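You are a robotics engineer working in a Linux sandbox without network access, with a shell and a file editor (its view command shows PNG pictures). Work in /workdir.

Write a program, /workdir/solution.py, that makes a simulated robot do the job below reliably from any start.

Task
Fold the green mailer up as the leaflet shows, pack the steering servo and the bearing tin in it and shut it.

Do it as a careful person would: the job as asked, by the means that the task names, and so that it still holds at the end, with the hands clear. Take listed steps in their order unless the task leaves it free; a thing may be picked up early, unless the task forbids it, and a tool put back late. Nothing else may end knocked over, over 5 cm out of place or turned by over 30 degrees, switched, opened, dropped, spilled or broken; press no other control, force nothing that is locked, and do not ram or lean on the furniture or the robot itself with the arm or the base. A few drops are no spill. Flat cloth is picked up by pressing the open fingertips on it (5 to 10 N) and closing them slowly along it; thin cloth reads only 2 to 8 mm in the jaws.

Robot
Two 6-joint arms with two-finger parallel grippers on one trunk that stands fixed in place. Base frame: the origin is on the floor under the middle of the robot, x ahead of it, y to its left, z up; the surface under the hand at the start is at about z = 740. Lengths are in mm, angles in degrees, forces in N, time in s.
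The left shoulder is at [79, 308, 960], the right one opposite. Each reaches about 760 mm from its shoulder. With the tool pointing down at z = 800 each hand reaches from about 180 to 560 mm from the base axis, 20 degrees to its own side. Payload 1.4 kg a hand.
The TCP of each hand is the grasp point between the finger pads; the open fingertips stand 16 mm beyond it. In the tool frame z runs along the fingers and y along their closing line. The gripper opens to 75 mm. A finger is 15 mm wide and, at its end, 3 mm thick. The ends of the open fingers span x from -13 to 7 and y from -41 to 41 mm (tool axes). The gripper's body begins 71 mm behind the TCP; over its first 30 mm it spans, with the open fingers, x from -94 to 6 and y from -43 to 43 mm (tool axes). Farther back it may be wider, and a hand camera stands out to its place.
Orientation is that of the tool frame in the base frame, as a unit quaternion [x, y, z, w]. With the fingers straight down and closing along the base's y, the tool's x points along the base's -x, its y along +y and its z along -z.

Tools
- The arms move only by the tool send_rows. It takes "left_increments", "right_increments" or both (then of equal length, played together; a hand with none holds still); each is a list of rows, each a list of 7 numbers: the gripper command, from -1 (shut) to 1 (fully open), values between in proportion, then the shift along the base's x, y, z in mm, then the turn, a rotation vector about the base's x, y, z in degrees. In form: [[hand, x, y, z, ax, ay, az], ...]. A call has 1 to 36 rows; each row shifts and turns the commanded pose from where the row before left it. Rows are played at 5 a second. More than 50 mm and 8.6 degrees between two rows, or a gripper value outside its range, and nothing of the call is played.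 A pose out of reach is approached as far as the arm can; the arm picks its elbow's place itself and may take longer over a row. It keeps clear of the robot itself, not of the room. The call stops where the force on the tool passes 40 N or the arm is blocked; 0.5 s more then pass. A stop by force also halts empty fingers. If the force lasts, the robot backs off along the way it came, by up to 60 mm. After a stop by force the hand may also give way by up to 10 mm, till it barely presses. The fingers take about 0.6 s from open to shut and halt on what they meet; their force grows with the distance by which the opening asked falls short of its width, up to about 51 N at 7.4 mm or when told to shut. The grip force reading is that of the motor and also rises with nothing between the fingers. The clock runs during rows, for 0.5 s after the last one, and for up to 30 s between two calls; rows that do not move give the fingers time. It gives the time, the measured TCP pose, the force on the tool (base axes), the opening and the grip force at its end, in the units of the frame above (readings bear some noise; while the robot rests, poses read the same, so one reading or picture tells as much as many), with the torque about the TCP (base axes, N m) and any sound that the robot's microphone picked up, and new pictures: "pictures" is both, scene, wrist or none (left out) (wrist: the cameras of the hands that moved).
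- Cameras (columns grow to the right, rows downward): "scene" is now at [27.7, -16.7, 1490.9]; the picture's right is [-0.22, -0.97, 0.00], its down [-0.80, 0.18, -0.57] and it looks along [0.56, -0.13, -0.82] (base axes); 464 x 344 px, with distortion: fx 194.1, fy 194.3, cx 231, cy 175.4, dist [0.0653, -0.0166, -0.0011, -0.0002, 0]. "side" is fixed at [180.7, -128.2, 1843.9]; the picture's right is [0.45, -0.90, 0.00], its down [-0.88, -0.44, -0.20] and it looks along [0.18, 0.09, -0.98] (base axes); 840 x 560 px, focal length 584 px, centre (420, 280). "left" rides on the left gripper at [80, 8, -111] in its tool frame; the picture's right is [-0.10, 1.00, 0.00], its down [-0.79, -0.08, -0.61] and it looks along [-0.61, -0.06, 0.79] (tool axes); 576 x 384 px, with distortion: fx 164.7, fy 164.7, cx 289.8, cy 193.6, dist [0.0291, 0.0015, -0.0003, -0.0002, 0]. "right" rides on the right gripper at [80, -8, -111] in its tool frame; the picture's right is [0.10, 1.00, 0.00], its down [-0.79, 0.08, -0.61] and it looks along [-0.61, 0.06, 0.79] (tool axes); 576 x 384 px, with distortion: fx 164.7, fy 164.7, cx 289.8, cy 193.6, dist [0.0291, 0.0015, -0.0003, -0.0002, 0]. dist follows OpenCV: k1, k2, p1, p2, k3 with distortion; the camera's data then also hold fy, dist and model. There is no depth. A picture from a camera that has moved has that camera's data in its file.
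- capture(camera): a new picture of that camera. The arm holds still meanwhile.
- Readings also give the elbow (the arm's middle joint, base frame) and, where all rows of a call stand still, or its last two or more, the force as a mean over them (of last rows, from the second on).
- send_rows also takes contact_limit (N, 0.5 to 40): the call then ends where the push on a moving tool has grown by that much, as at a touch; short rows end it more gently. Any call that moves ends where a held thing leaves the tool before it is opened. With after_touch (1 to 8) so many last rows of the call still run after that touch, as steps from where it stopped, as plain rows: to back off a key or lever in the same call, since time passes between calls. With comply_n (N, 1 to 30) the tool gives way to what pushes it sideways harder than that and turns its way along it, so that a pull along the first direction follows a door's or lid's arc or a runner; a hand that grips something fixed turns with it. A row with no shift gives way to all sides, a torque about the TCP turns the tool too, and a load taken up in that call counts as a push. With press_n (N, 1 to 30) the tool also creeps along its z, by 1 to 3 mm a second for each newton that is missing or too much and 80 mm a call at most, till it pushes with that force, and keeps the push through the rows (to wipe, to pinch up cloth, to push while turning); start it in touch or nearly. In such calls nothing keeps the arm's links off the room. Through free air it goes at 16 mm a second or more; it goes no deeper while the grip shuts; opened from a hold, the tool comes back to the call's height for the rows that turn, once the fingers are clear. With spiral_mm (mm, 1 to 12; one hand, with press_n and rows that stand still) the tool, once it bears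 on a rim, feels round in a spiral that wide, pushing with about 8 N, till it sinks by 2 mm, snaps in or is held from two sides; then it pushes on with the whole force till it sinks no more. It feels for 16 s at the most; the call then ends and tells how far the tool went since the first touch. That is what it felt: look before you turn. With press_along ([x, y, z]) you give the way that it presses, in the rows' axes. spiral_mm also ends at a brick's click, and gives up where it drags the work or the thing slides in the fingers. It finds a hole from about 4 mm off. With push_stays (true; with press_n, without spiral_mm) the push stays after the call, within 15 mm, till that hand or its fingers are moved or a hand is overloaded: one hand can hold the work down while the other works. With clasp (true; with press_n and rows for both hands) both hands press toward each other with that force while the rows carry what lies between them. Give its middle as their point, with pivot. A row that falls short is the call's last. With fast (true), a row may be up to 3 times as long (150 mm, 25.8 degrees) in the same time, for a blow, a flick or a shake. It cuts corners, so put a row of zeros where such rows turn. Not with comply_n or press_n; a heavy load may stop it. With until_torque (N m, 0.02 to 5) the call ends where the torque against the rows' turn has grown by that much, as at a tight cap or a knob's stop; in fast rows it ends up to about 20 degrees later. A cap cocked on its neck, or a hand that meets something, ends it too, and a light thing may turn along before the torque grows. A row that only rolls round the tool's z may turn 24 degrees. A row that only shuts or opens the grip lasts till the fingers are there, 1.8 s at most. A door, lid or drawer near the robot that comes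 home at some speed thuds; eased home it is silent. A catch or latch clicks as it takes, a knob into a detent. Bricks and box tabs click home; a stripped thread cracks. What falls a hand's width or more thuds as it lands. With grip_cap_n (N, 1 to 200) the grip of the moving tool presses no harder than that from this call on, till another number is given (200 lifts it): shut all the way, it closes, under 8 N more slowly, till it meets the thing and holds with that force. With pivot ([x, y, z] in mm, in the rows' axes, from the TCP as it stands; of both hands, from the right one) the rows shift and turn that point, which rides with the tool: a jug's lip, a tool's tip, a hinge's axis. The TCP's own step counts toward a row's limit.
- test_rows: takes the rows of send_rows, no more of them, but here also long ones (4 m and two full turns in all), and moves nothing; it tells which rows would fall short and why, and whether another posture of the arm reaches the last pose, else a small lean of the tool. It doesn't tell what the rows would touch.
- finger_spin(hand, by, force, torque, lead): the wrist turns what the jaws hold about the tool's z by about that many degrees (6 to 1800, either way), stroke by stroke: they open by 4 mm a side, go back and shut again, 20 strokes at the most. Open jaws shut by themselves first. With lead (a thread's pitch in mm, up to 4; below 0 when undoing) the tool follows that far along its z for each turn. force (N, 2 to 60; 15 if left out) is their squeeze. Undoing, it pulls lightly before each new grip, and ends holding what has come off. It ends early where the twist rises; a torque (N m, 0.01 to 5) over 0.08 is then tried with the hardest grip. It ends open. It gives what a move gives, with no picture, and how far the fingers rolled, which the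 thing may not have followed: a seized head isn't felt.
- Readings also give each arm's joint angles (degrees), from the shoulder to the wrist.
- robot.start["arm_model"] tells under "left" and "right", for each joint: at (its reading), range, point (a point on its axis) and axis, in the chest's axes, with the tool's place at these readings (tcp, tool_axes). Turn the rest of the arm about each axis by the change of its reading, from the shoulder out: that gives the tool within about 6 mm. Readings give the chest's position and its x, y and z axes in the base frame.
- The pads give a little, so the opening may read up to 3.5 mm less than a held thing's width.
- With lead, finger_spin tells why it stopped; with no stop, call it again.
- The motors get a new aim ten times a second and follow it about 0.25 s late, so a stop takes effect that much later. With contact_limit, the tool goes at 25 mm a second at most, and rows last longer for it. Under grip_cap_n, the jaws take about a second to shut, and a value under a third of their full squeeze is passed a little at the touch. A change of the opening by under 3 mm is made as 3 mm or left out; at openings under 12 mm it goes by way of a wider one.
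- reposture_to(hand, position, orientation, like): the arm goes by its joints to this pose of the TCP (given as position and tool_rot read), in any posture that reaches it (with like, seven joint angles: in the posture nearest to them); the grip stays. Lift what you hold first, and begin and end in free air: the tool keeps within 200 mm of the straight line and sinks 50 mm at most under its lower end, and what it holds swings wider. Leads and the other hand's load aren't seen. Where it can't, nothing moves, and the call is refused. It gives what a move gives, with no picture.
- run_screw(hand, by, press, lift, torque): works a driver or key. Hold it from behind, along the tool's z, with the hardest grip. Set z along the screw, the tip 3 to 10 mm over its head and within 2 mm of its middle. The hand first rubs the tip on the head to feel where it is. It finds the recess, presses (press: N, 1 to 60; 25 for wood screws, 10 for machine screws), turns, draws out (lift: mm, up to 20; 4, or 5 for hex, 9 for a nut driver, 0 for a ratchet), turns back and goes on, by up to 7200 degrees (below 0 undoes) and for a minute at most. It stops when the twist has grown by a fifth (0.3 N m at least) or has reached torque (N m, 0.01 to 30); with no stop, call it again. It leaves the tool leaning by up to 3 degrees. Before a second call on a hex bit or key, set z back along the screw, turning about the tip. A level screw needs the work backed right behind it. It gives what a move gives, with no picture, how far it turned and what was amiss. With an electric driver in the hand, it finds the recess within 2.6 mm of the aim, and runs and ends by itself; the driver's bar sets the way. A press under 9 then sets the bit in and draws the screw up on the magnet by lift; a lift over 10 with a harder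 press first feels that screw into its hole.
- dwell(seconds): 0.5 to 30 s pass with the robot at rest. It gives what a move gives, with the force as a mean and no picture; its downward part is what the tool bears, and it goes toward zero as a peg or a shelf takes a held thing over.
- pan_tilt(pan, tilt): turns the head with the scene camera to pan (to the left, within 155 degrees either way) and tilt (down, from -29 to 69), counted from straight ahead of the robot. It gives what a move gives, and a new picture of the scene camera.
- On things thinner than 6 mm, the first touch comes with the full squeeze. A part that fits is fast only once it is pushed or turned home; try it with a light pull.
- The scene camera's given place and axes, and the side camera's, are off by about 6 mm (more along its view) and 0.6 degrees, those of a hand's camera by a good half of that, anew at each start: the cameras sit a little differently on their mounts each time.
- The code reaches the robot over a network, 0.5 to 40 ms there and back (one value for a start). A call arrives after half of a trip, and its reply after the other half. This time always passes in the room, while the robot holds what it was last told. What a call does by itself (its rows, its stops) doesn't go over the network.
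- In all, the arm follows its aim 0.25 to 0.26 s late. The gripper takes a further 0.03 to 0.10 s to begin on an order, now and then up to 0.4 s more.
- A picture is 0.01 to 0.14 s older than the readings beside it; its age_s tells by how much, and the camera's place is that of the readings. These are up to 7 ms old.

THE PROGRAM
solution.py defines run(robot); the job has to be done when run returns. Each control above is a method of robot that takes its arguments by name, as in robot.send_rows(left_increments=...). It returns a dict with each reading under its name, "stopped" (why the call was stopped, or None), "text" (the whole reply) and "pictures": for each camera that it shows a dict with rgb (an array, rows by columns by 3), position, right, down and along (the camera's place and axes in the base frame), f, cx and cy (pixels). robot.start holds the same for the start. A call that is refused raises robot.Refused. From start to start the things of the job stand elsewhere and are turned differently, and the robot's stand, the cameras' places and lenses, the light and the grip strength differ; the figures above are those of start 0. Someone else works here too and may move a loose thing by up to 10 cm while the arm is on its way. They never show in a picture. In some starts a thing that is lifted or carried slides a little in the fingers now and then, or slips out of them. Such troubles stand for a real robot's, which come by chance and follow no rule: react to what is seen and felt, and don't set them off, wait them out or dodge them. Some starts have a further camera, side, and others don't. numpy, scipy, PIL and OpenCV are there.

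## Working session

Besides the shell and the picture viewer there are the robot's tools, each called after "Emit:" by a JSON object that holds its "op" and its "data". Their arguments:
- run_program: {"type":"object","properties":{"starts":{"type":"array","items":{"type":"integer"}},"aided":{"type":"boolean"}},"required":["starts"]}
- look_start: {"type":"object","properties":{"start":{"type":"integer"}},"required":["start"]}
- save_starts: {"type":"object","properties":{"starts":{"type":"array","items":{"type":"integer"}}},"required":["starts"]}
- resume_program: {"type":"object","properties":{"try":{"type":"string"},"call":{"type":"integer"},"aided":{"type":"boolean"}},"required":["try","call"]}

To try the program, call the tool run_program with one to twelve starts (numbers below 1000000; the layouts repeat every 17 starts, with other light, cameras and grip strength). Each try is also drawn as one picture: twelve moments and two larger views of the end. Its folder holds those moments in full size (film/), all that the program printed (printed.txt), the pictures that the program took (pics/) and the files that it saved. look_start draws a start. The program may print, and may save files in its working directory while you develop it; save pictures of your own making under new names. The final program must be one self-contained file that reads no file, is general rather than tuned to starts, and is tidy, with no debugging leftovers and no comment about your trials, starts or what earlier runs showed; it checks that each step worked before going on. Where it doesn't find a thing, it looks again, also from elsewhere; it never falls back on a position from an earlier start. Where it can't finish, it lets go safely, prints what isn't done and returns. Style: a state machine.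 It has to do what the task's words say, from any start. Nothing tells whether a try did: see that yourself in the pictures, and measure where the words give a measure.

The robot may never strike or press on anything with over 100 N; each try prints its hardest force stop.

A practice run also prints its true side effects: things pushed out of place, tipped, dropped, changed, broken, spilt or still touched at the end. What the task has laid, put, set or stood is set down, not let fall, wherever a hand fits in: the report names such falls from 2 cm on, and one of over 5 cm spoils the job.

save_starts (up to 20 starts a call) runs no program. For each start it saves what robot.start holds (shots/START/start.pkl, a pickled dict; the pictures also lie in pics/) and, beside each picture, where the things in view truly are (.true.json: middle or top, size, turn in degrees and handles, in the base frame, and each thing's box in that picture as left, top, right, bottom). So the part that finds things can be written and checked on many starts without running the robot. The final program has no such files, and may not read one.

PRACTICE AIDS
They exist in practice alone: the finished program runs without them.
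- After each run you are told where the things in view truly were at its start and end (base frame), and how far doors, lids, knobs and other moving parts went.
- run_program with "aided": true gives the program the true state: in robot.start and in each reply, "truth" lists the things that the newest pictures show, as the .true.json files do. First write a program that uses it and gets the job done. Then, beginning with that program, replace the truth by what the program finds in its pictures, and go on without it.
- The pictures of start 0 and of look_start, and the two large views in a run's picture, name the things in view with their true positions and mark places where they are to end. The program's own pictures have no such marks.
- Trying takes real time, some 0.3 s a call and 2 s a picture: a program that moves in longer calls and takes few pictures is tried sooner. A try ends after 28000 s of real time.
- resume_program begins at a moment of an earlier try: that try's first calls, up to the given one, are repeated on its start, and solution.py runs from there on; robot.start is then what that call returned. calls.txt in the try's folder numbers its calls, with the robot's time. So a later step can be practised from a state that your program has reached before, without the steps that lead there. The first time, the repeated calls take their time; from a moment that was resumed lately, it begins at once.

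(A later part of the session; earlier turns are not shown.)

```bash
cd /workdir && ls && wc -l src/* && cat src/a_base.py src/b_card.py
```

```text
dev
old
pics
runs
shots
solution.py
src
start0
tmp
   62 src/a_base.py
  131 src/b_card.py
  124 src/c_arm.py
  326 src/d_sight.py
  228 src/e_rig.py
  185 src/f_bench.py
  133 src/g_flat.py
  220 src/h_fold.py
  141 src/i_lid.py
  107 src/j_pack.py
  134 src/k_job.py
    2 src/z_run.py
 1793 total
import re
from collections import Counter
from typing import NamedTuple

import cv2
import numpy as np
from numpy.linalg import norm
from scipy.optimize import least_squares
from scipy.spatial import cKDTree
from scipy.spatial.transform import Rotation

HANDS = ("left", "right")
EX, EY, EZ = np.eye(3)
TABLE = 740.0
FIELD = ((0, 900), (-750, 750))  # the part of the room that is searched, in x and y


def vec(*values):
    return np.array(values, float)


def unit(v):
    return np.asarray(v, float) / norm(v)


def skew(v):
    return np.array([[0, -v[2], v[1]], [v[2], 0, -v[0]], [-v[1], v[0], 0]])


def turn(axis, degrees):
    k, a = skew(unit(axis)), np.radians(degrees)
    return np.eye(3) + np.sin(a) * k + (1 - np.cos(a)) * k @ k


def from_rotvec(degrees):
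    return Rotation.from_rotvec(np.radians(degrees)).as_matrix()


def to_rotvec(matrix):
    return np.degrees(Rotation.from_matrix(matrix).as_rotvec())


def wrap(degrees):
    return (degrees + 180) % 360 - 180


def frame(z, x):
    """Tool axes with the fingers along z and the camera's side toward x."""
    z = unit(z)
    x = unit(np.asarray(x, float) - z * np.dot(x, z))
    return np.column_stack([x, np.cross(z, x), z])


def posture(side, inward, ahead, bearing):
    """Tool axes for the left (side 1) or right (side -1) hand.

    The fingers lean inward and ahead from straight down; the camera bears from the robot's side outward."""
    z = unit([np.tan(np.radians(ahead)), -side * np.tan(np.radians(inward)), -1])
    x = turn(EZ, -side * bearing) @ -EX
    return frame(z, x - (x @ z) / (1 - z[2]) * (z - EZ))


# ------------------------------------------------------------------ the mailer
# Its own frame: x along the base to the right, y toward the lid, z up from the table.

CARD = 3.0


def mirrored(half):
    return half + [(-x, y) for x, y in reversed(half)]


def build_panels():
    """name: (parent, point on the crease, crease axis, outline in the flat blank)"""
    corner = [(52.5 + 22 * np.cos(a), 248.5 + 22 * np.sin(a)) for a in np.radians([0, 22, 45, 68, 90])]
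    notch = [(10.5, -113), (9.1, -107.8), (5.2, -103.9)]
    panels = {
        "base": (None, (0, 0), EX, mirrored([(90.7, -54), (90.7, 54)])),
        "front": ("base", (0, -54), -EX, mirrored([(0.1, -102.5)] + notch[::-1] + [(87.4, -113), (87.4, -54)])),
        "back": ("base", (0, 54), EX, mirrored([(87.4, 54), (87.4, 113)])),
        "lid": ("back", (0, 113), EX, mirrored([(79.2, 113), (79.2, 217.5)])),
        "tuck": ("lid", (0, 217.5), EX, mirrored([(74.5, 217.5)] + corner)),
    }
    ear = [(87.4, 57), (133, 57), (137, 61), (137, 96), (112, 110), (87.4, 111)]
    wing = [(79.2, 116), (90, 118), (102, 125.5), (115, 139), (129, 160), (129, 193), (79.2, 210.5)]
    for s, side in ((1, "R"), (-1, "L")):
        parts = {
            "outer": ("base", 90.7, [(90.7, -54.5), (149.9, -54.5), (149.9, 54.5), (90.7, 54.5)]),
            "top": ("outer" + side, 149.9, [(149.9, -51), (156.6, -51), (156.6, 51), (149.9, 51)]),
            "inner": ("top" + side, 156.6, [(156.6, -51), (214, -48), (214, 48), (156.6, 51)]),
            "front_ear": ("front", 87.4, [(x, -y) for x, y in reversed(ear)]),
            "back_ear": ("back", 87.4, ear),
            "wing": ("lid", 79.2, wing),
        }
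        for name, (parent, x, outline) in parts.items():
            panels[name + side] = (parent, (s * x, 0), -s * EY, [(s * a, b) for a, b in outline[::s]])
    return panels


PANELS = build_panels()
NAMES = list(PANELS)
CREASES = NAMES[1:]
LOCKED = dict(outer=89.6, top=81, inner=99, front_ear=89.5, back_ear=89.5)  # a finished side
CREASE_LENGTHS = dict(front=175, back=175, lid=158, front_ear=54, back_ear=54)


def lineage(name):
    return [] if name == "base" else lineage(PANELS[name][0]) + [name]


def sample_outline(outline, pitch):
    """Points along an outline and the direction of the edge at each."""
    points, tangents = [], []
    for a, b in zip(outline, outline[1:] + outline[:1]):
        a, b = vec(*a, 0), vec(*b, 0)
        n = max(1, round(norm(b - a) / pitch))
        points += [a + (b - a) * (i + 0.5) / n for i in range(n)]
        tangents += [unit(b - a)] * n
    return np.array(points), np.array(tangents)


def fine_outline(outline):
    points = []
    for a, b in zip(outline, outline[1:] + outline[:1]):
        n = int(np.hypot(b[0] - a[0], b[1] - a[1]) // 25) + 1
        points += list(np.linspace(vec(*a, 0), vec(*b, 0), n, endpoint=False))
    return np.array(points)


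EDGES = {name: sample_outline(panel[3], 4.0) for name, panel in PANELS.items()}
OUTLINES = {name: fine_outline(panel[3]) for name, panel in PANELS.items()}


class Mailer:
    """Where the mailer lies and how far each crease is folded."""

    def __init__(self, origin, yaw, angles=None):
        self.origin, self.yaw = np.array(origin, float), float(yaw)
        self.angles = dict(angles or dict.fromkeys(CREASES, 0.0))

    def copy(self, **angles):
        return Mailer(self.origin, self.yaw, {**self.angles, **angles})

    def moved(self, x, y, yaw):
        return Mailer(self.origin + vec(x, y, 0), self.yaw + yaw, self.angles)

    def is_raised(self, panel):
        return abs(self.angles[panel]) > 3 or sum(self.angles[name] for name in lineage(panel)) > 20

    @property
    def axes(self):
        return turn(EZ, self.yaw)

    def to_world(self, point):
        return np.asarray(point, float) @ self.axes.T + self.origin

    def to_own(self, point):
        return (np.asarray(point, float) - self.origin) @ self.axes

    def placements(self):
        """For each panel the rotation and shift that take the flat blank to the world."""
        placed = {"base": (self.axes, self.origin)}
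        for name in CREASES:
            parent, point, axis, _ = PANELS[name]
            rot, shift = placed[parent]
            fold, pivot = turn(axis, self.angles[name]), vec(*point, CARD / 2)
            placed[name] = (rot @ fold, shift + rot @ (pivot - fold @ pivot))
        return placed

    def point(self, panel, x, y, z=0):
        """Where a point of the flat blank is now."""
        rot, shift = self.placements()[panel]
        return rot @ vec(x, y, z) + shift

    def normal(self, panel):
        """The way that a panel's inner face looks."""
        return self.placements()[panel][0][:, 2]

    def crease(self, name):
        """A point on the crease and the axis that it folds about."""
        parent, point, axis, _ = PANELS[name]
        rot, shift = self.placements()[parent]
        return rot @ vec(*point, CARD / 2) + shift, rot @ axis

    def cloud(self):
        """Points all over the card."""
        rims = [EDGES[name][0][::2] @ rot.T + shift for name, (rot, shift) in self.placements().items()]
        return np.vstack([rim.mean(0) + share * (rim - rim.mean(0)) for rim in rims for share in (1, 0.75, 0.5, 0.2)])

    def outlines(self):
        return [(OUTLINES[name] + CARD / 2 * EZ) @ rot.T + shift for name, (rot, shift) in self.placements().items()]
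```

```bash
cd /workdir && cat src/c_arm.py src/e_rig.py
```

```text
# ------------------------------------------------------------------ the arms

JOINTS = [0, 1, 3, 4, 5, 6]
SOFTNESS = np.degrees(1 / vec(80, 80, 80, 15, 15, 10))  # degrees that a motor gives for each N m
FLEX = vec(0.04, 0.04, 0.04, 0.6, 0.5, 0.6)  # and the joint beyond the motor
DEADBAND = vec(0.33, 1.05, 0.7, 0.7, 0.74, 0.58)  # degrees that a joint trails by friction
JITTER = vec(0.12, 0.18, 0.22, 0.25, 0.25, 0.5)  # misses too small to mend
BACKLASH = vec(0.2, 0.08, 0.04, 0.07, 0.07, 0.09)
TIP = vec(-1, 0, 16)  # midway between the fingertips, in the tool frame
CAMERA = vec(87, 0, -136)  # the middle of the hand camera's housing, from TIP
WRIST = vec(-43, 0, -256)
STAND = 170  # how far ahead the robot's own stand reaches
SIDE = 500  # how far to its side a hand goes of its own accord; the table may end at a wall
# Balls, from TIP, that cover a finger and the hand's body: x, y, z and radius.
FINGER = np.array([(0, 2, -4, 7), (-6, 3, -16, 13), (-14, 5, -31, 15), (-36, 7, -46, 15), (-5, 7, -50, 14), (-66, 10, -62, 15)])
PALM = np.array([(x, y, -85, 24) for x in (-75, -43, -11) for y in (-27, 27)] + [(-43, 0, -130, 35), (35, 0, -142, 18), (*CAMERA, 33)])

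# How an arm truly stands: joint offsets, sag of joints 2, 4 and 5, shift and tilt of the
# shoulder, shift and turn of the hand's camera. What is expected, and how far it may be off.
ERRORS_EXPECTED = vec(*[0] * 6, 0.07, 0.35, -0.45, 0, 0, 0, 0, -0.2, *[0] * 6)
ERRORS_SPREAD = vec(1, 1, 1, 4, 3, 4, 0.03, 0.2, 0.2, 20, 4, 4, 0.15, 0.2, 3, 3, 3, 0.3, 0.3, 0.3)


def turns(axis, degrees):
    k, a = skew(axis), np.radians(degrees)[:, None, None]
    return np.eye(3) + np.sin(a) * k + (1 - np.cos(a)) * (k @ k)


class Arm:
    """Kinematics of one arm. Joint angles come as rows; poses are those of TIP."""

    def __init__(self, hand, start):
        model, chest = start["arm_model"][hand], vec(*start["chest position"])
        self.hand = hand
        self.at = vec(*model["at"])[JOINTS]
        self.limits = np.array(model["range"])[JOINTS]
        self.points = np.array(model["point"])[JOINTS] + chest
        self.axes = [unit(a) for a in np.array(model["axis"])[JOINTS]]
        self.tool = Rotation.from_matrix(np.transpose(model["tool_axes"])).as_matrix()
        self.tip = model["tcp"] + chest + self.tool @ TIP
        tip, axes = self.read_pose(start)
        camera = View(start["pictures"][hand])
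        self.mount = axes.T @ (camera.position - tip), axes.T @ camera.axes
        self.errors = ERRORS_EXPECTED.copy()

    def read_pose(self, reply):
        axes = Rotation.from_quat(reply[self.hand + "_tool_rot"]).as_matrix()
        return reply[self.hand + "_position"] + axes @ TIP, axes

    def chain(self, q):
        """Tip, tool axes, and each joint's place and axis for an arm without errors."""
        rot, shift = np.tile(np.eye(3), (len(q), 1, 1)), np.zeros((len(q), 3))
        places, axes = [], []
        for point, axis, angle in zip(self.points, self.axes, (q - self.at).T):
            places.append(rot @ point + shift)
            axes.append(rot @ axis)
            rot = rot @ turns(axis, angle)
            shift = places[-1] - rot @ point
        return rot @ self.tip + shift, rot @ self.tool, np.stack(places, 1), np.stack(axes, 1)

    def unchain(self, tips, tools):
        """Joint angles for poses of an arm without errors, and the room left to the joints' ends."""
        q = np.tile(vec(0, 35, 85, 55, 90, 0), (len(tips), 1))
        out = tips - 150 * tools[:, :, 2] - self.points[0]
        q[:, 0] = np.degrees(np.arctan2(out[:, 1], out[:, 0])) * self.axes[0][2]
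        for _ in range(60):
            tip, tool, places, axes = self.chain(q)
            miss = np.hstack([tips - tip, 200 * np.radians(to_rotvec(tools @ tool.transpose(0, 2, 1)))])
            if abs(miss).max() < 0.01:
                break
            jac = np.concatenate([np.cross(axes, tip[:, None] - places), 200 * axes], 2)
            normal = jac @ jac.transpose(0, 2, 1) + 25 * np.eye(6)
            step = np.degrees(np.linalg.solve(normal, jac @ miss[..., None]))[..., 0]
            q += step / np.maximum(1, abs(step).max(1, keepdims=True) / 20)
        q[:, 5] = wrap(q[:, 5])
        room = np.minimum(q - self.limits[:, 0], self.limits[:, 1] - q).min(1)
        return q, np.where(abs(miss).max(1) < 0.5, room, -99)

    def sag(self, q):
        tip, tool, places, axes = self.chain(q)
        middles = np.concatenate([(places[:, 1:5] + places[:, 2:]) / 2, (tip + tool @ vec(-40, 0, -106))[:, None]], 1)
        weights = vec(1.5, 1, 0.45, 0.4, 0.7)[:, None] * -9.81e-3 * EZ
        bent = np.zeros_like(q)
        for j, give in zip((1, 3, 4), self.errors[6:9]):
            moment = np.cross(middles[:, j - 1:] - places[:, j, None], weights[j - 1:]).sum(1)
            bent[:, j] = give * (moment * axes[:, j]).sum(1)
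        return bent

    def shoulder(self):
        tilt = from_rotvec([*self.errors[12:14], 0])
        return tilt, self.errors[9:12] + self.points[0] - tilt @ self.points[0]

    def pose(self, q):
        """Where the hand truly is at these motor angles."""
        tip, tool, _, _ = self.chain(q + self.errors[:6] + self.sag(q))
        tilt, shift = self.shoulder()
        return tip @ tilt.T + shift, tilt @ tool

    def camera(self, q):
        tip, tool = self.pose(q)
        return tip + tool @ (self.mount[0] + self.errors[14:17]), tool @ from_rotvec(self.errors[17:]) @ self.mount[1]

    def solve(self, tips, tools):
        """Motor angles that truly put the hand at these poses, and the room left to the joints' ends."""
        tilt, shift = self.shoulder()
        q, room = self.unchain((np.array(tips) - shift) @ tilt, tilt.T @ np.array(tools))
        q = q - self.errors[:6] - self.sag(q)
        return q, np.where(room > -99, np.minimum(q - self.limits[:, 0], self.limits[:, 1] - q).min(1), room)

    def balls(self, q, openings):
        """Middles and radii of balls that cover the hand and the forearm, in all of these postures."""
        (tips, tools), places = self.pose(q), self.chain(q)[2]
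        fingers = [(FINGER[:, :3] + openings[:, None, None] / 2 * EY) * vec(1, s, 1) for s in (1, -1)]
        own = np.concatenate([*fingers, np.tile(PALM[:, :3], (len(q), 1, 1))], 1)
        forearm = np.linspace(places[:, 3], places[:, 2], 6, axis=1)
        middles = np.concatenate([tips[:, None] + own @ tools.transpose(0, 2, 1), places[:, 4:], forearm], 1)
        return middles.reshape(-1, 3), np.tile(np.r_[FINGER[:, 3], FINGER[:, 3], PALM[:, 3], 36, 32, [44] * 6], len(q))

    def torques(self, q, loads):
        """What each joint has to exert, in N m, for the tip to exert these forces and moments."""
        tip, _, places, axes = self.chain(q)
        return (np.concatenate([np.cross(axes, tip[:, None] - places), axes], 2) @ loads[..., None])[..., 0] / 1000


# ------------------------------------------------------------------ moving

class Trouble(Exception):
    """A step went wrong; the hands have to get clear and the scene be looked at anew."""


def load(force, lever=(0, 0, 0)):
    """Force and moment about TIP of a force that the hand exerts at lever from TIP."""
    return np.concatenate([force, np.cross(lever, force)])


class Way(NamedTuple):
    """A waypoint of TIP. What is left out stays as it was; push is the force, or load, that the hand is to exert."""
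    tip: object = None
    tool: object = None
    opening: object = None
    push: object = None
    rows: object = None


class Hand(Arm):
    """An arm with what it was last told. Commands lead the aim by the joints' friction and by the push."""

    def __init__(self, hand, start):
        super().__init__(hand, start)
        self.side, self.mark = (1, "L") if hand == "left" else (-1, "R")
        self.usual_lead = np.zeros(6)
        self.opening = start[hand + "_gripper_width"]
        self.restart(start)

    def restart(self, reply):
        self.sent = *self.read_pose(reply), self.opening
        self.heading, self.lead, self.push = np.zeros(6), np.zeros(6), np.zeros(6)
        self.read(reply)
        self.aim = self.motors.copy()

    def read(self, reply):
        tip, tool = self.read_pose(reply)
        self.motors = self.unchain(tip[None], tool[None])[0][0]
        self.width, self.force = reply[self.hand + "_gripper_width"], vec(*reply[self.hand + "_wrist_force"])

    @property
    def angles(self):
        return self.motors - BACKLASH * self.heading - FLEX * self.torques(self.motors[None], self.push[None])[0]

    def now(self):
        return [part[0] for part in self.pose(self.angles[None])]

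    def aimed(self):
        return [part[0] for part in self.pose(self.aim[None])]

    def reaches(self, ways, room=2):
        return self.solve([w.tip for w in ways], [w.tool for w in ways])[1].min() > room

    def eased(self, tip, tool, opening=None):
        """A waypoint in free air, moved off the stand and the wall, and turned as far as the arm needs to reach it."""
        camera, wrist = tip + tool @ CAMERA, tip + tool @ WRIST
        tip = tip + max(0, STAND + 55 - camera[0]) * (camera[2] < 970) * EX
        tip = tip - max(0, max(self.side * camera[1], self.side * wrist[1]) + 40 - SIDE) * self.side * EY
        reach = (tip - self.points[0]) * vec(1, 1, 0)
        to_easiest = to_rotvec(frame(unit(reach) * norm(reach / 620) ** 2 - EZ, -reach) @ tool.T)
        tools = [turn(np.cross(reach, EZ), angle) @ tool for angle in range(0, 25, 4)]
        tools += [from_rotvec(share * to_easiest) @ tool for share in np.linspace(0.1, 1, 10)]
        room = self.solve([tip] * len(tools), tools)[1]
        return Way(tip, tools[np.minimum(room, 7).argmax()], opening)

    def trace(self, ways, pace, swing):
        """Joint angles, opening and push for each row of a way through these waypoints."""
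        (tip, tool), opening, push, steps = self.aimed(), self.opening, self.push, []
        for way in ways:
            shift = np.zeros(3) if way.tip is None else way.tip - tip
            twist = np.zeros(3) if way.tool is None else to_rotvec(way.tool @ tool.T)
            widen = 0 if way.opening is None else way.opening - opening
            press = np.zeros(6) if way.push is None else np.pad(way.push, (0, 6 - len(way.push))) - push
            rows = way.rows or int(max(norm(shift) / pace, norm(twist) / swing, abs(widen) / 25, norm(press[:3]) / 5)) + 1
            for share in np.arange(1, rows + 1) / rows:
                steps.append((tip + share * shift, from_rotvec(share * twist) @ tool, opening + share * widen, push + share * press))
            tip, tool, opening, push = steps[-1]
        tips, tools, openings, pushes = map(np.array, zip(*steps))
        q, room = self.solve(tips, tools)
        if room.min() < 0:
            raise Trouble(f"the {self.hand} hand can't reach {tips[room.argmin()].round()}")
        return q, openings, pushes

    def command(self, q, openings, pushes):
        """The poses to command for the joints to go along q."""
        leads = []
        for target in q:
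            travel = target - self.aim
            self.heading = np.clip(self.heading + travel / 0.2, -1, 1)
            self.lead = self.usual_lead + (self.lead - self.usual_lead) * np.exp(-abs(travel) / 3)
            self.aim = target
            leads.append(self.lead + (DEADBAND + BACKLASH) * self.heading)
        commanded = np.clip(q + leads + (SOFTNESS + FLEX) * self.torques(q, pushes), self.limits[:, 0] + 0.7, self.limits[:, 1] - 0.7)
        self.opening, self.push = openings[-1], pushes[-1]
        return list(zip(*self.chain(commanded)[:2], openings))

    def rows(self, poses):
        """Rows for send_rows that lead through these commanded poses."""
        rows = []
        for tip, tool, opening in poses:
            shift = tip - self.sent[0] - (tool - self.sent[1]) @ TIP
            rows.append([np.clip(opening / 37.5 - 1, -1, 1), *shift, *to_rotvec(tool @ self.sent[1].T)])
            self.sent = tip, tool, opening
        return rows

    def mend(self):
        """Changes the leads so that each joint makes up what it lacks of its aim."""
        lack = self.aim - self.angles
        lacking = abs(lack) > JITTER
        self.usual_lead += 0.15 * lack * (abs(self.heading) > 0.9)
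        self.lead += lack * np.where(np.sign(lack) * self.heading > 0.9, 1, 0.7) * lacking
        self.heading = np.where(lacking, np.sign(lack), self.heading)


class Rig:
    """Both hands, the cameras and the microphone."""

    def __init__(self, robot):
        self.robot = robot
        self.hands = [Hand(name, robot.start) for name in HANDS]
        self.scene_camera, self.heard = None, ""

    def take(self, reply):
        self.heard += str(reply.get("heard", ""))
        for hand in self.hands:
            hand.read(reply)
        short = [value for key, value in reply.items() if "out of reach" in key]
        if reply["stopped"] or short:
            for hand in self.hands:
                hand.restart(reply)
            raise Trouble(reply["stopped"] or short[0])

    def move(self, paths, pace=30, swing=7, **options):
        """Takes each hand of paths through its waypoints, at so many millimetres and degrees a row."""
        traces = {hand: hand.trace(ways, pace, swing) for hand, ways in paths.items()}
        count = max(len(q) for q, _, _ in traces.values())
        self.play({hand: hand.command(*[np.concatenate([part, part[[-1] * (count - len(part))]]) for part in trace])
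                   for hand, trace in traces.items()}, **options)

    def play(self, plans, **options):
        """Sends commanded poses. Card that gives way in the jaws stops a call as a lost load does; it then goes on."""
        rows = np.array([hand.rows(poses) for hand, poses in plans.items()])
        splits = np.maximum(norm(rows[..., 1:4], axis=2) / 49, norm(rows[..., 4:], axis=2) / 8.4).max(0).astype(int) + 1
        rows[..., 1:] /= splits[:, None]
        rows, sources = np.repeat(rows, splits, 1), np.repeat(np.arange(len(splits)), splits)
        for first in range(0, len(sources), 36):
            parts = {hand.hand + "_increments": part[first:first + 36].tolist() for hand, part in zip(plans, rows)}
            reply = self.robot.send_rows(**parts, **options)
            if "left the tool" in (reply["stopped"] or ""):
                row = re.search(r"row (\d+)", reply["stopped"])
                played = sources[min(first + int(row[1]) - 1, len(sources) - 1)] if row else -1
                return self.resume(reply, {hand: poses[played:] for hand, poses in plans.items()}, options)
            self.take(reply)

    def resume(self, reply, plans, options):
        resting = {hand: [hand.sent] * 2 for hand in self.hands if hand not in plans}
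        self.take({**reply, "stopped": None})
        for hand in self.hands:
            hand.sent = *hand.read_pose(reply), hand.opening
        if resting:
            self.play(resting)
        self.play(plans, **options)

    def settle(self, hands, within=1.5):
        """Brings hands that are in free air right onto their aims."""
        self.move({hand: [Way(rows=1)] for hand in hands})
        for _ in range(4):
            misses = {hand: norm(hand.now()[0] - hand.aimed()[0]) for hand in hands}
            off = [hand for hand in hands if misses[hand] > within]
            if max(misses.values()) > 15:
                raise Trouble("something is in the way")
            if not off:
                return
            for hand in off:
                hand.mend()
            self.move({hand: [Way(rows=2)] for hand in off})

    def wait(self, seconds):
        self.take(self.robot.dwell(seconds=seconds))

    def look(self, hand):
        view = View(self.robot.capture(camera=hand.hand)["pictures"][hand.hand])
        view.position, view.axes = [part[0] for part in hand.camera(hand.angles[None])]
        return view

    def survey(self):
        view = View(self.robot.capture(camera="scene")["pictures"]["scene"])
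        if self.scene_camera:
            view.position, view.axes, decoys = self.scene_camera
            view.ignore(decoys)
        return view

    def aim_head(self, pan, tilt):
        self.scene_camera = None
        self.take(self.robot.pan_tilt(pan=pan, tilt=tilt))


def calibrate(hands, sightings, mailer):
    """Fits the arms' errors and the blank's place to sightings: hand, joint angles, view and covariance.

    Each sighting's camera was fitted to the blank as it lies in mailer. Gives the blank and the typical miss."""
    size = len(ERRORS_EXPECTED)
    slack = np.diag(vec(0.5, 0.5, 0.5, 0.1, 0.1, 0.1) ** 2)
    groups = []
    for hand in hands:
        own = [s for s in sightings if s[0] is hand]
        if own:
            groups.append((hand, np.array([s[1] for s in own]), mailer.to_own([s[2].position for s in own]),
                           mailer.axes.T @ np.array([s[2].axes for s in own]),
                           np.array([np.linalg.inv(np.linalg.cholesky(s[3] + slack)) for s in own])))

    def moved(x):
        return Mailer(mailer.origin + x[-4:-1] * vec(10, 10, 1), mailer.yaw + 1.5 * x[-1])

    def misses(x):
        blank, parts = moved(x), []
        for i, (hand, q, positions, axes, whiten) in enumerate(groups):
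            hand.errors = ERRORS_EXPECTED + ERRORS_SPREAD * x[i * size:(i + 1) * size]
            position, rot = hand.camera(q)
            miss = np.hstack([blank.to_world(positions) - position, to_rotvec(blank.axes @ axes @ rot.transpose(0, 2, 1))])
            parts.append((whiten @ miss[..., None]).ravel())
        return np.concatenate(parts + [x])

    x = least_squares(misses, np.zeros(len(groups) * size + 4), method="lm", xtol=1e-4).x
    return moved(x), np.sqrt(np.mean(misses(x)[:-len(x)] ** 2))
```

```bash
cd /workdir && cat src/f_bench.py src/g_flat.py
```

```text
# ------------------------------------------------------------------ what all steps share

RELAXED = np.zeros(3)
FULL_GRIP = 200
DETOURS = [vec(x, 0, z) for x, z in ((0, 0), (0, 35), (-35, 0), (-35, 35), (0, 70), (-70, 0), (-70, 50), (0, 110), (35, 35))]


def stand_off(tool, normal):
    """How far the shut fingertips reach from TIP along a normal."""
    return 6 * abs(tool[:, 0] @ normal) + 3 * abs(tool[:, 1] @ normal)


def toward(axis, way):
    """The axis or its opposite, whichever points along the way."""
    return axis if axis @ way > 0 else -axis


class Bench:
    """The rig, what is known of the table and the things on it, and the moves that all steps are made of."""

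    def __init__(self, robot):
        self.rig = Rig(robot)
        self.left, self.right = self.hands = self.rig.hands
        self.mailer, self.table, self.things = None, None, things_to_pack()
        self.locked = set()  # the hands whose side walls have clicked home
        self.last_seen, self.upset = dict.fromkeys(CREASES, 0), False
        self.held = None  # a hand, the thing in it and where it was taken

    def other(self, hand):
        return self.right if hand is self.left else self.left

    def lid_side(self):
        """The hand that the lid points to while the mailer lies sideways."""
        return self.left if self.mailer.axes[1, 1] > 0 else self.right

    def outward(self, hand):
        """The way from the box to a hand's side, while the lid is at the back."""
        return -hand.side * self.mailer.axes[:, 0]

    def lean(self, hand, inward, ahead, bearing):
        """A posture that is square to the mailer."""
        return turn(EZ, (self.mailer.yaw + 45) % 90 - 45) @ posture(hand.side, inward, ahead, bearing)

    def go(self, hand, *ways, **options):
        self.rig.move({hand: ways}, **options)

    def clearance(self, hand, ways):
        """How near the hand comes, along these waypoints, to the card, the robot and what stands at the back."""
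        try:
            middles, radii = hand.balls(*hand.trace(ways, 20, 7)[:2])
        except Trouble:
            return -np.inf
        other, (x, y, z) = self.other(hand), middles.T
        their_middles, their_radii = other.balls(other.aim[None], vec(other.opening))
        gaps = [(norm(middles[:, None] - their_middles, axis=2) - their_radii).min(1) - 15, z - TABLE + 15,
                np.hypot(np.maximum(x - STAND, 0), np.maximum(abs(z - 882) - 13, 0))]
        if self.mailer:
            gaps.append(cKDTree(self.mailer.cloud()).query(middles)[0])
            gaps.append(np.maximum(self.table.far + 0.2 * (z - TABLE) - x, abs(y) - 260))
        return (np.min(gaps, 0) - radii).min()

    def route(self, hand, before, first, last, after):
        """Waypoints from first to last, straight or by the least detour that keeps clear, between other waypoints."""
        best = (-np.inf, [*before, first, last, *after])
        for rank, detour in enumerate(DETOURS):
            middle = [hand.eased(way.tip + detour, way.tool, way.opening) for way in (first, last)] if rank else []
            ways = [*before, first, *middle, last, *after]
            score = min(self.clearance(hand, ways), 25) - rank
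            if score > best[0]:
                best = score, ways
            if best[0] >= 24 - rank:
                break
        return best[1]

    def withdraw(self, goals):
        """Draws each hand back along its fingers, then out to its side, then to its goal."""
        paths = {}
        for hand, goal in goals.items():
            tip, tool = hand.aimed()
            clear = tip - tool[:, 2] * np.clip((TABLE + 80 - tip[2]) / max(-tool[2, 2], 0.1), 0, 130)
            aside = vec(min(clear[0], 400), goal.tip[1], max(clear[2], goal.tip[2] - 30))
            paths[hand] = self.route(hand, [Way(push=RELAXED)], hand.eased(clear, tool), hand.eased(aside, tool), [goal, Way(rows=2)])
        self.rig.move(paths, pace=40, grip_cap_n=FULL_GRIP)

    def park(self, *hands):
        """Takes hands out of the scene camera's view of the table."""
        self.withdraw({hand: Way(vec(240, 440 * hand.side, TABLE + 210), posture(hand.side, 0, 0, 0)) for hand in hands})

    def stand_by(self, *hands):
        """Takes hands to where their cameras see all of the mailer, and no wall edge-on for both."""
        m, goals = self.mailer, {}
        for hand in hands:
            out = 230 + 70 * max(0, hand.side * m.axes[1, 1]) + max(0, hand.side * m.origin[1])
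            ahead, lean = (80, (35, 12, 42)) if hand is self.right and m.axes[0, 1] > 0.7 else (-20, (25, 15, 0))
            spot = vec(np.clip(m.origin[0], 355, 420) + ahead, hand.side * out, TABLE + 130)
            goals[hand] = hand.eased(spot, posture(hand.side, *lean))
        self.withdraw(goals)

    def observe(self, *hands):
        """Finds the mailer's place and creases anew. Gives the scene camera's view."""
        self.stand_by(*hands)
        views = [self.rig.survey()] + [self.rig.look(hand) for hand in hands]
        fixed = [name + hand.mark for hand in self.locked for name in LOCKED] + ["front", "back"] * bool(self.locked)
        changed = {name: angle for name, angle in self.last_seen.items() if abs(angle - self.mailer.angles[name]) > 3}
        doubtful = [name for name in CREASES if name not in fixed and (self.upset or name in changed)]
        guesses = [self.mailer] + [self.mailer.copy(**{name: changed[name] for name in doubtful if name in changed})] * bool(changed)
        found = recognise(guesses, views, doubtful, fixed)
        if share_seen(found, views) < 0.93:
            raise Trouble("the mailer doesn't look as expected")
        self.mailer, self.last_seen, self.upset = found, dict(found.angles), False
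        return views[0]

    def confirm(self, hand):
        """Checks with a hand's camera that the mailer still lies where it was seen."""
        views = [self.rig.look(hand)]
        found = search_place(self.mailer, views)
        better = agreement(found, views) > 1.07 * agreement(self.mailer, views) + 500
        if better and norm(found.origin - self.mailer.origin) + 2 * abs(found.yaw - self.mailer.yaw) > 10:
            raise Trouble("the mailer has moved")

    def approach(self, hand, tip, tool, opening):
        """Turns the hand where it stands, then brings it in."""
        first, last = hand.eased(hand.aimed()[0], tool, opening), hand.eased(tip, tool)
        self.go(hand, *self.route(hand, [], first, last, [Way(rows=2)]), pace=40)

    def descend(self, hand, tip, tool, run_up):
        """Comes down from above and along the fingers to a place just short of a touch."""
        self.go(hand, Way(tip - run_up * tool[:, 2], tool), Way(tip, rows=4), Way(rows=1))
        self.rig.settle([hand])

    def press(self, hand, spot, tool, force, check=True):
        """Holds the card down at a spot with shut fingers."""
        self.approach(hand, spot + 85 * EZ, tool, 0)
        if check:
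            self.confirm(hand)
        self.go(hand, Way(spot + 8 * EZ, tool, rows=5), Way(rows=1))
        self.rig.settle([hand], 2.5)
        self.go(hand, Way(spot, rows=2), Way(push=-force * EZ), Way(rows=1))

    def lift_off(self, hand, height):
        """Ends a press and draws the hand back along its fingers."""
        tip, tool = hand.aimed()
        back = [tip + 5 * EZ + tool[:, 2] * rise / tool[2, 2] for rise in (3, height - 5)]
        self.go(hand, Way(push=RELAXED, rows=4), Way(back[0], rows=2), hand.eased(back[1], tool))

    def grip_front(self, hand, x, depth, tool, opening=40, upright=False, cap=FULL_GRIP, check=True):
        """Takes the front wall by its faces, and sets it upright if asked. Gives the place of the grip."""
        m = self.mailer
        spot = m.point("front", x, depth - 113, CARD / 2)
        above = spot - (depth + 14) * tool[:, 2]
        self.approach(hand, vec(*(above - 25 * tool[:, 2])[:2], TABLE + 100), tool, opening)
        if check:
            self.confirm(hand)
        self.descend(hand, above, tool, 25)
        if upright:
            m.angles["front"] = 88
        held = m.point("front", x, depth - 113, CARD / 2)
        self.go(hand, Way(spot, rows=4), Way(held, opening=0, rows=3), Way(rows=3), grip_cap_n=cap)
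        if not 1 < hand.width < 9:
            raise Trouble("the front wall isn't in the jaws")
        return held

    def release_front(self, hand):
        tip, tool = hand.aimed()
        self.go(hand, Way(push=RELAXED, rows=2), Way(opening=18, rows=3), Way(tip - 40 * tool[:, 2]), grip_cap_n=FULL_GRIP)

    def behind(self, crease, angle, panel, x, y, tool, effort=1, gap=0):
        """A waypoint with the shut fingers on a panel's outer face, pushing a crease to that angle."""
        m = self.mailer.copy(**{crease: angle})
        spot, normal, (pivot, axis) = m.point(panel, x, y), m.normal(panel), m.crease(crease)
        tip = spot - normal * (stand_off(tool, normal) + gap)
        tip[2] = max(tip[2], TABLE + 1 + stand_off(tool, EZ))
        moment = CREASE_LENGTHS[crease.rstrip("RL")] * 1.3 * np.radians(0.45 * angle + 4)
        return Way(tip, tool, push=effort * normal * moment / (np.cross(spot - pivot, normal) @ axis), rows=1)

    def tipping(self, crease, tip, tool, follow):
        """Waypoints, by angle and force, that tip the box about a crease whose panel is held down."""
        pivot, axis = self.mailer.crease(crease)

        def way(angle, force):
            lever = turn(-axis, angle) @ (tip - pivot)
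            return Way(pivot + lever, turn(-axis, follow * angle) @ tool, push=force * unit(np.cross(-axis, lever)), rows=1)
        return way


# ------------------------------------------------------------------ steps: getting ready

# Where a hand looks at the blank from: ahead of, outward of and above its middle, and its posture.
LOOKOUTS = [(-40, 60, 150, 0, 0, 30), (-20, -30, 80, 17, 6, 70), (-60, 120, 80, 39, 6, 90),
            (0, 130, 90, 42, 0, 0), (-70, 100, 100, -17, 6, -20), (-70, 0, 80, 6, 39, 30),
            (10, 40, 120, -11, 17, 110), (20, 120, 150, 27, 31, 120), (-30, 70, 70, 11, 11, 50)]


class Layout(Bench):
    """Learning how the arms truly stand, and putting the mailer where it is worked on."""

    def learn(self):
        """Fits the arms' errors and the scene camera to views of the flat blank."""
        self.park(*self.hands)
        self.rig.aim_head(0, 62)
        scene = self.rig.survey()
        blank, match = find_blank(scene)
        if match < 0.6:
            raise Trouble("the flat mailer isn't in sight")
        blank, sightings = track(blank, [scene]), []
        for hand in self.hands:
            hand.errors = ERRORS_EXPECTED.copy()
        for hand in self.hands:
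            self.sight_blank(hand, blank, sightings)
        scene = self.rig.survey()
        later = track(search_place(blank, [scene]), [scene])
        if norm(later.origin - blank.origin) + 2 * abs(later.yaw - blank.yaw) > 4:
            raise Trouble("the mailer has moved")
        mailer, miss = calibrate(self.hands, sightings, blank)
        if miss > 3 or place_camera(mailer, scene, (10, 6, 4, 3, 3), 9, 0.7) is None:
            raise Trouble("the views of the mailer don't agree")
        self.rig.scene_camera = scene.position, scene.axes, decoys_in(scene, mailer)
        for thing in self.things:
            thing.spot(scene, vec(450, 0), 600, 4)
        self.mailer, self.table = mailer, Table(scene, mailer, self.things)

    def sight_blank(self, hand, blank, sightings):
        estimate, count = calibrate(self.hands, sightings, blank)[0] if sightings else blank, 0
        for ahead, out, up, *lean in LOOKOUTS:
            spot = vec(np.clip(blank.origin[0], 330, 450) + ahead, blank.origin[1] + hand.side * out, TABLE + up)
            way = Way(spot, posture(hand.side, *lean), 75)
            if not hand.reaches([way], 10):
                continue
            self.go(hand, way, Way(rows=2), pace=45)
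            view = self.rig.look(hand)
            view.position = blank.to_world(estimate.to_own(view.position))
            view.axes = blank.axes @ estimate.axes.T @ view.axes
            covariance = place_camera(blank, view, (28, 20, 14, 10, 6, 4, 3, 3), 15, 4)
            if covariance is not None:
                sightings.append((hand, hand.angles, view, covariance))
                count += 1
                if count == 2:
                    estimate, _ = calibrate(self.hands, sightings, blank)
        self.park(hand)
        if count < 5:
            raise Trouble(f"the {hand.hand} camera had too few good views of the mailer")

    def work_place(self, yaw, ahead, depth):
        """The mailer before the robot at that yaw: on the table, and depth short of what stands behind it."""
        x = min(max(ahead, self.table.near + 65), self.table.far - depth)
        return Mailer([x, 0, self.mailer.origin[2]], yaw, self.mailer.angles)

    def sideways(self):
        """Where the blank is to lie for its first creases, as far as there is room to turn it there."""
        m = self.mailer
        by = wrap((0 if m.axes[1, 1] > 0 else 180) - m.yaw)
        swept = max(np.vstack(m.moved(0, 0, share * by).outlines())[:, 0].max() for share in np.linspace(0, 1, 10))
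        return self.work_place(m.yaw + by, 355, swept - m.origin[0] + 20)

    def slide(self):
        """Drags the flat blank under a fingertip."""
        m = self.mailer
        hand, way = self.left if m.origin[1] > 0 else self.right, self.sideways().origin - m.origin
        stroke = 1.4 * way + 10 * unit(way)  # the fingertip slips as it drags
        spot = m.origin + vec(np.clip(330 - m.origin[0] - min(stroke[0], 0), -30, 40), 0, CARD)
        self.press(hand, spot, posture(hand.side, 20, 15, 70), 9)
        self.go(hand, Way(push=9 * (0.55 * unit(way) - EZ), rows=2), Way(spot + stroke), Way(rows=1), pace=10)
        self.mailer = m.moved(*way[:2], 0)
        self.lift_off(hand, 60)

    def spin(self):
        """Pins the flat blank in its middle and draws it round by the edge of a side flap or of a wing.

        The fingertip always trails toward its own shoulder, since it jams on the table when it leads."""
        m, goal = self.mailer, self.sideways()
        by = goal.yaw - m.yaw
        hand = self.left if by > 0 else self.right
        pin, edge, outward, bearing = self.other(hand), vec(-170 * hand.side, 50, 0), EY, 0
        wing = vec(129 * hand.side, 176, 0)
        if hand is self.lid_side() and norm((m.to_world(wing) - hand.points[0])[:2]) < 600:
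            edge, outward = wing, hand.side * EX
        elif hand is self.lid_side():
            by, bearing = hand.side * max(abs(by) - 55, 20), 45

        def way(angle, gap=0):
            turned = m.moved(0, 0, angle)
            spot, normal = turned.to_world(edge), turned.axes @ outward
            reach = (spot - hand.points[0]) * vec(1, 1, 0)
            slope = np.interp(norm(reach), [330, 480, 640], [0.1, 0.27, 0.78])
            tool = frame(slope * unit(reach) - EZ, turn(EZ, -hand.side * bearing) @ -reach)
            tip = spot + normal * (stand_off(tool, normal) + gap) + stand_off(tool, EZ) * EZ
            return Way(tip, tool, push=-5 * EZ - 4 * normal * (gap == 0), rows=1)

        self.press(pin, m.origin + CARD * EZ, posture(pin.side, 35, 15, 90), 5)
        first = way(0, 12)
        self.approach(hand, first.tip + 70 * EZ, first.tool, 0)
        self.descend(hand, first.tip + 6 * EZ, first.tool, 20)
        self.go(hand, Way(first.tip, push=-EZ, rows=6), Way(rows=2), Way(push=first.push, rows=4), way(0)._replace(rows=4))
        self.go(hand, *map(way, np.linspace(0, by, int(abs(by) / 3) + 3)), Way(rows=2))
        self.mailer = m.moved(0, 0, by)
        self.go(hand, Way(way(by, 10).tip + 10 * EZ, push=RELAXED, rows=3))
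        self.stand_by(hand)
        self.lift_off(pin, 60)

    def shift(self, goal):
        """Moves the mailer by its upright front wall."""
        m = self.mailer
        by, way = wrap(goal.yaw - m.yaw), goal.origin - m.origin
        hand = self.lid_side() if abs(m.axes[1, 1]) > 0.4 else self.left if m.origin[1] > -20 else self.right
        tool = self.over_front(hand, 12)
        grip = m.to_own(self.grip_front(hand, 22 * hand.side, 18, tool, opening=30, cap=25))
        poses = [m.moved(*share * way[:2], share * by) for share in np.linspace(0, 1, int(max(abs(by) / 4, norm(way) / 12)) + 3)]
        self.go(hand, *[Way(pose.to_world(grip), pose.axes @ m.axes.T @ tool, rows=1) for pose in poses], Way(rows=2))
        self.rig.settle([hand], 3)
        self.mailer = poses[-1]
        self.release_front(hand)

    def over_front(self, hand, slope):
        """Tool axes that straddle the front wall, the fingers sloping away from the shoulder."""
        along = toward(self.mailer.axes[:, 0], self.mailer.origin - hand.points[0])
        return frame(along * np.tan(np.radians(slope)) - EZ, -along)
```

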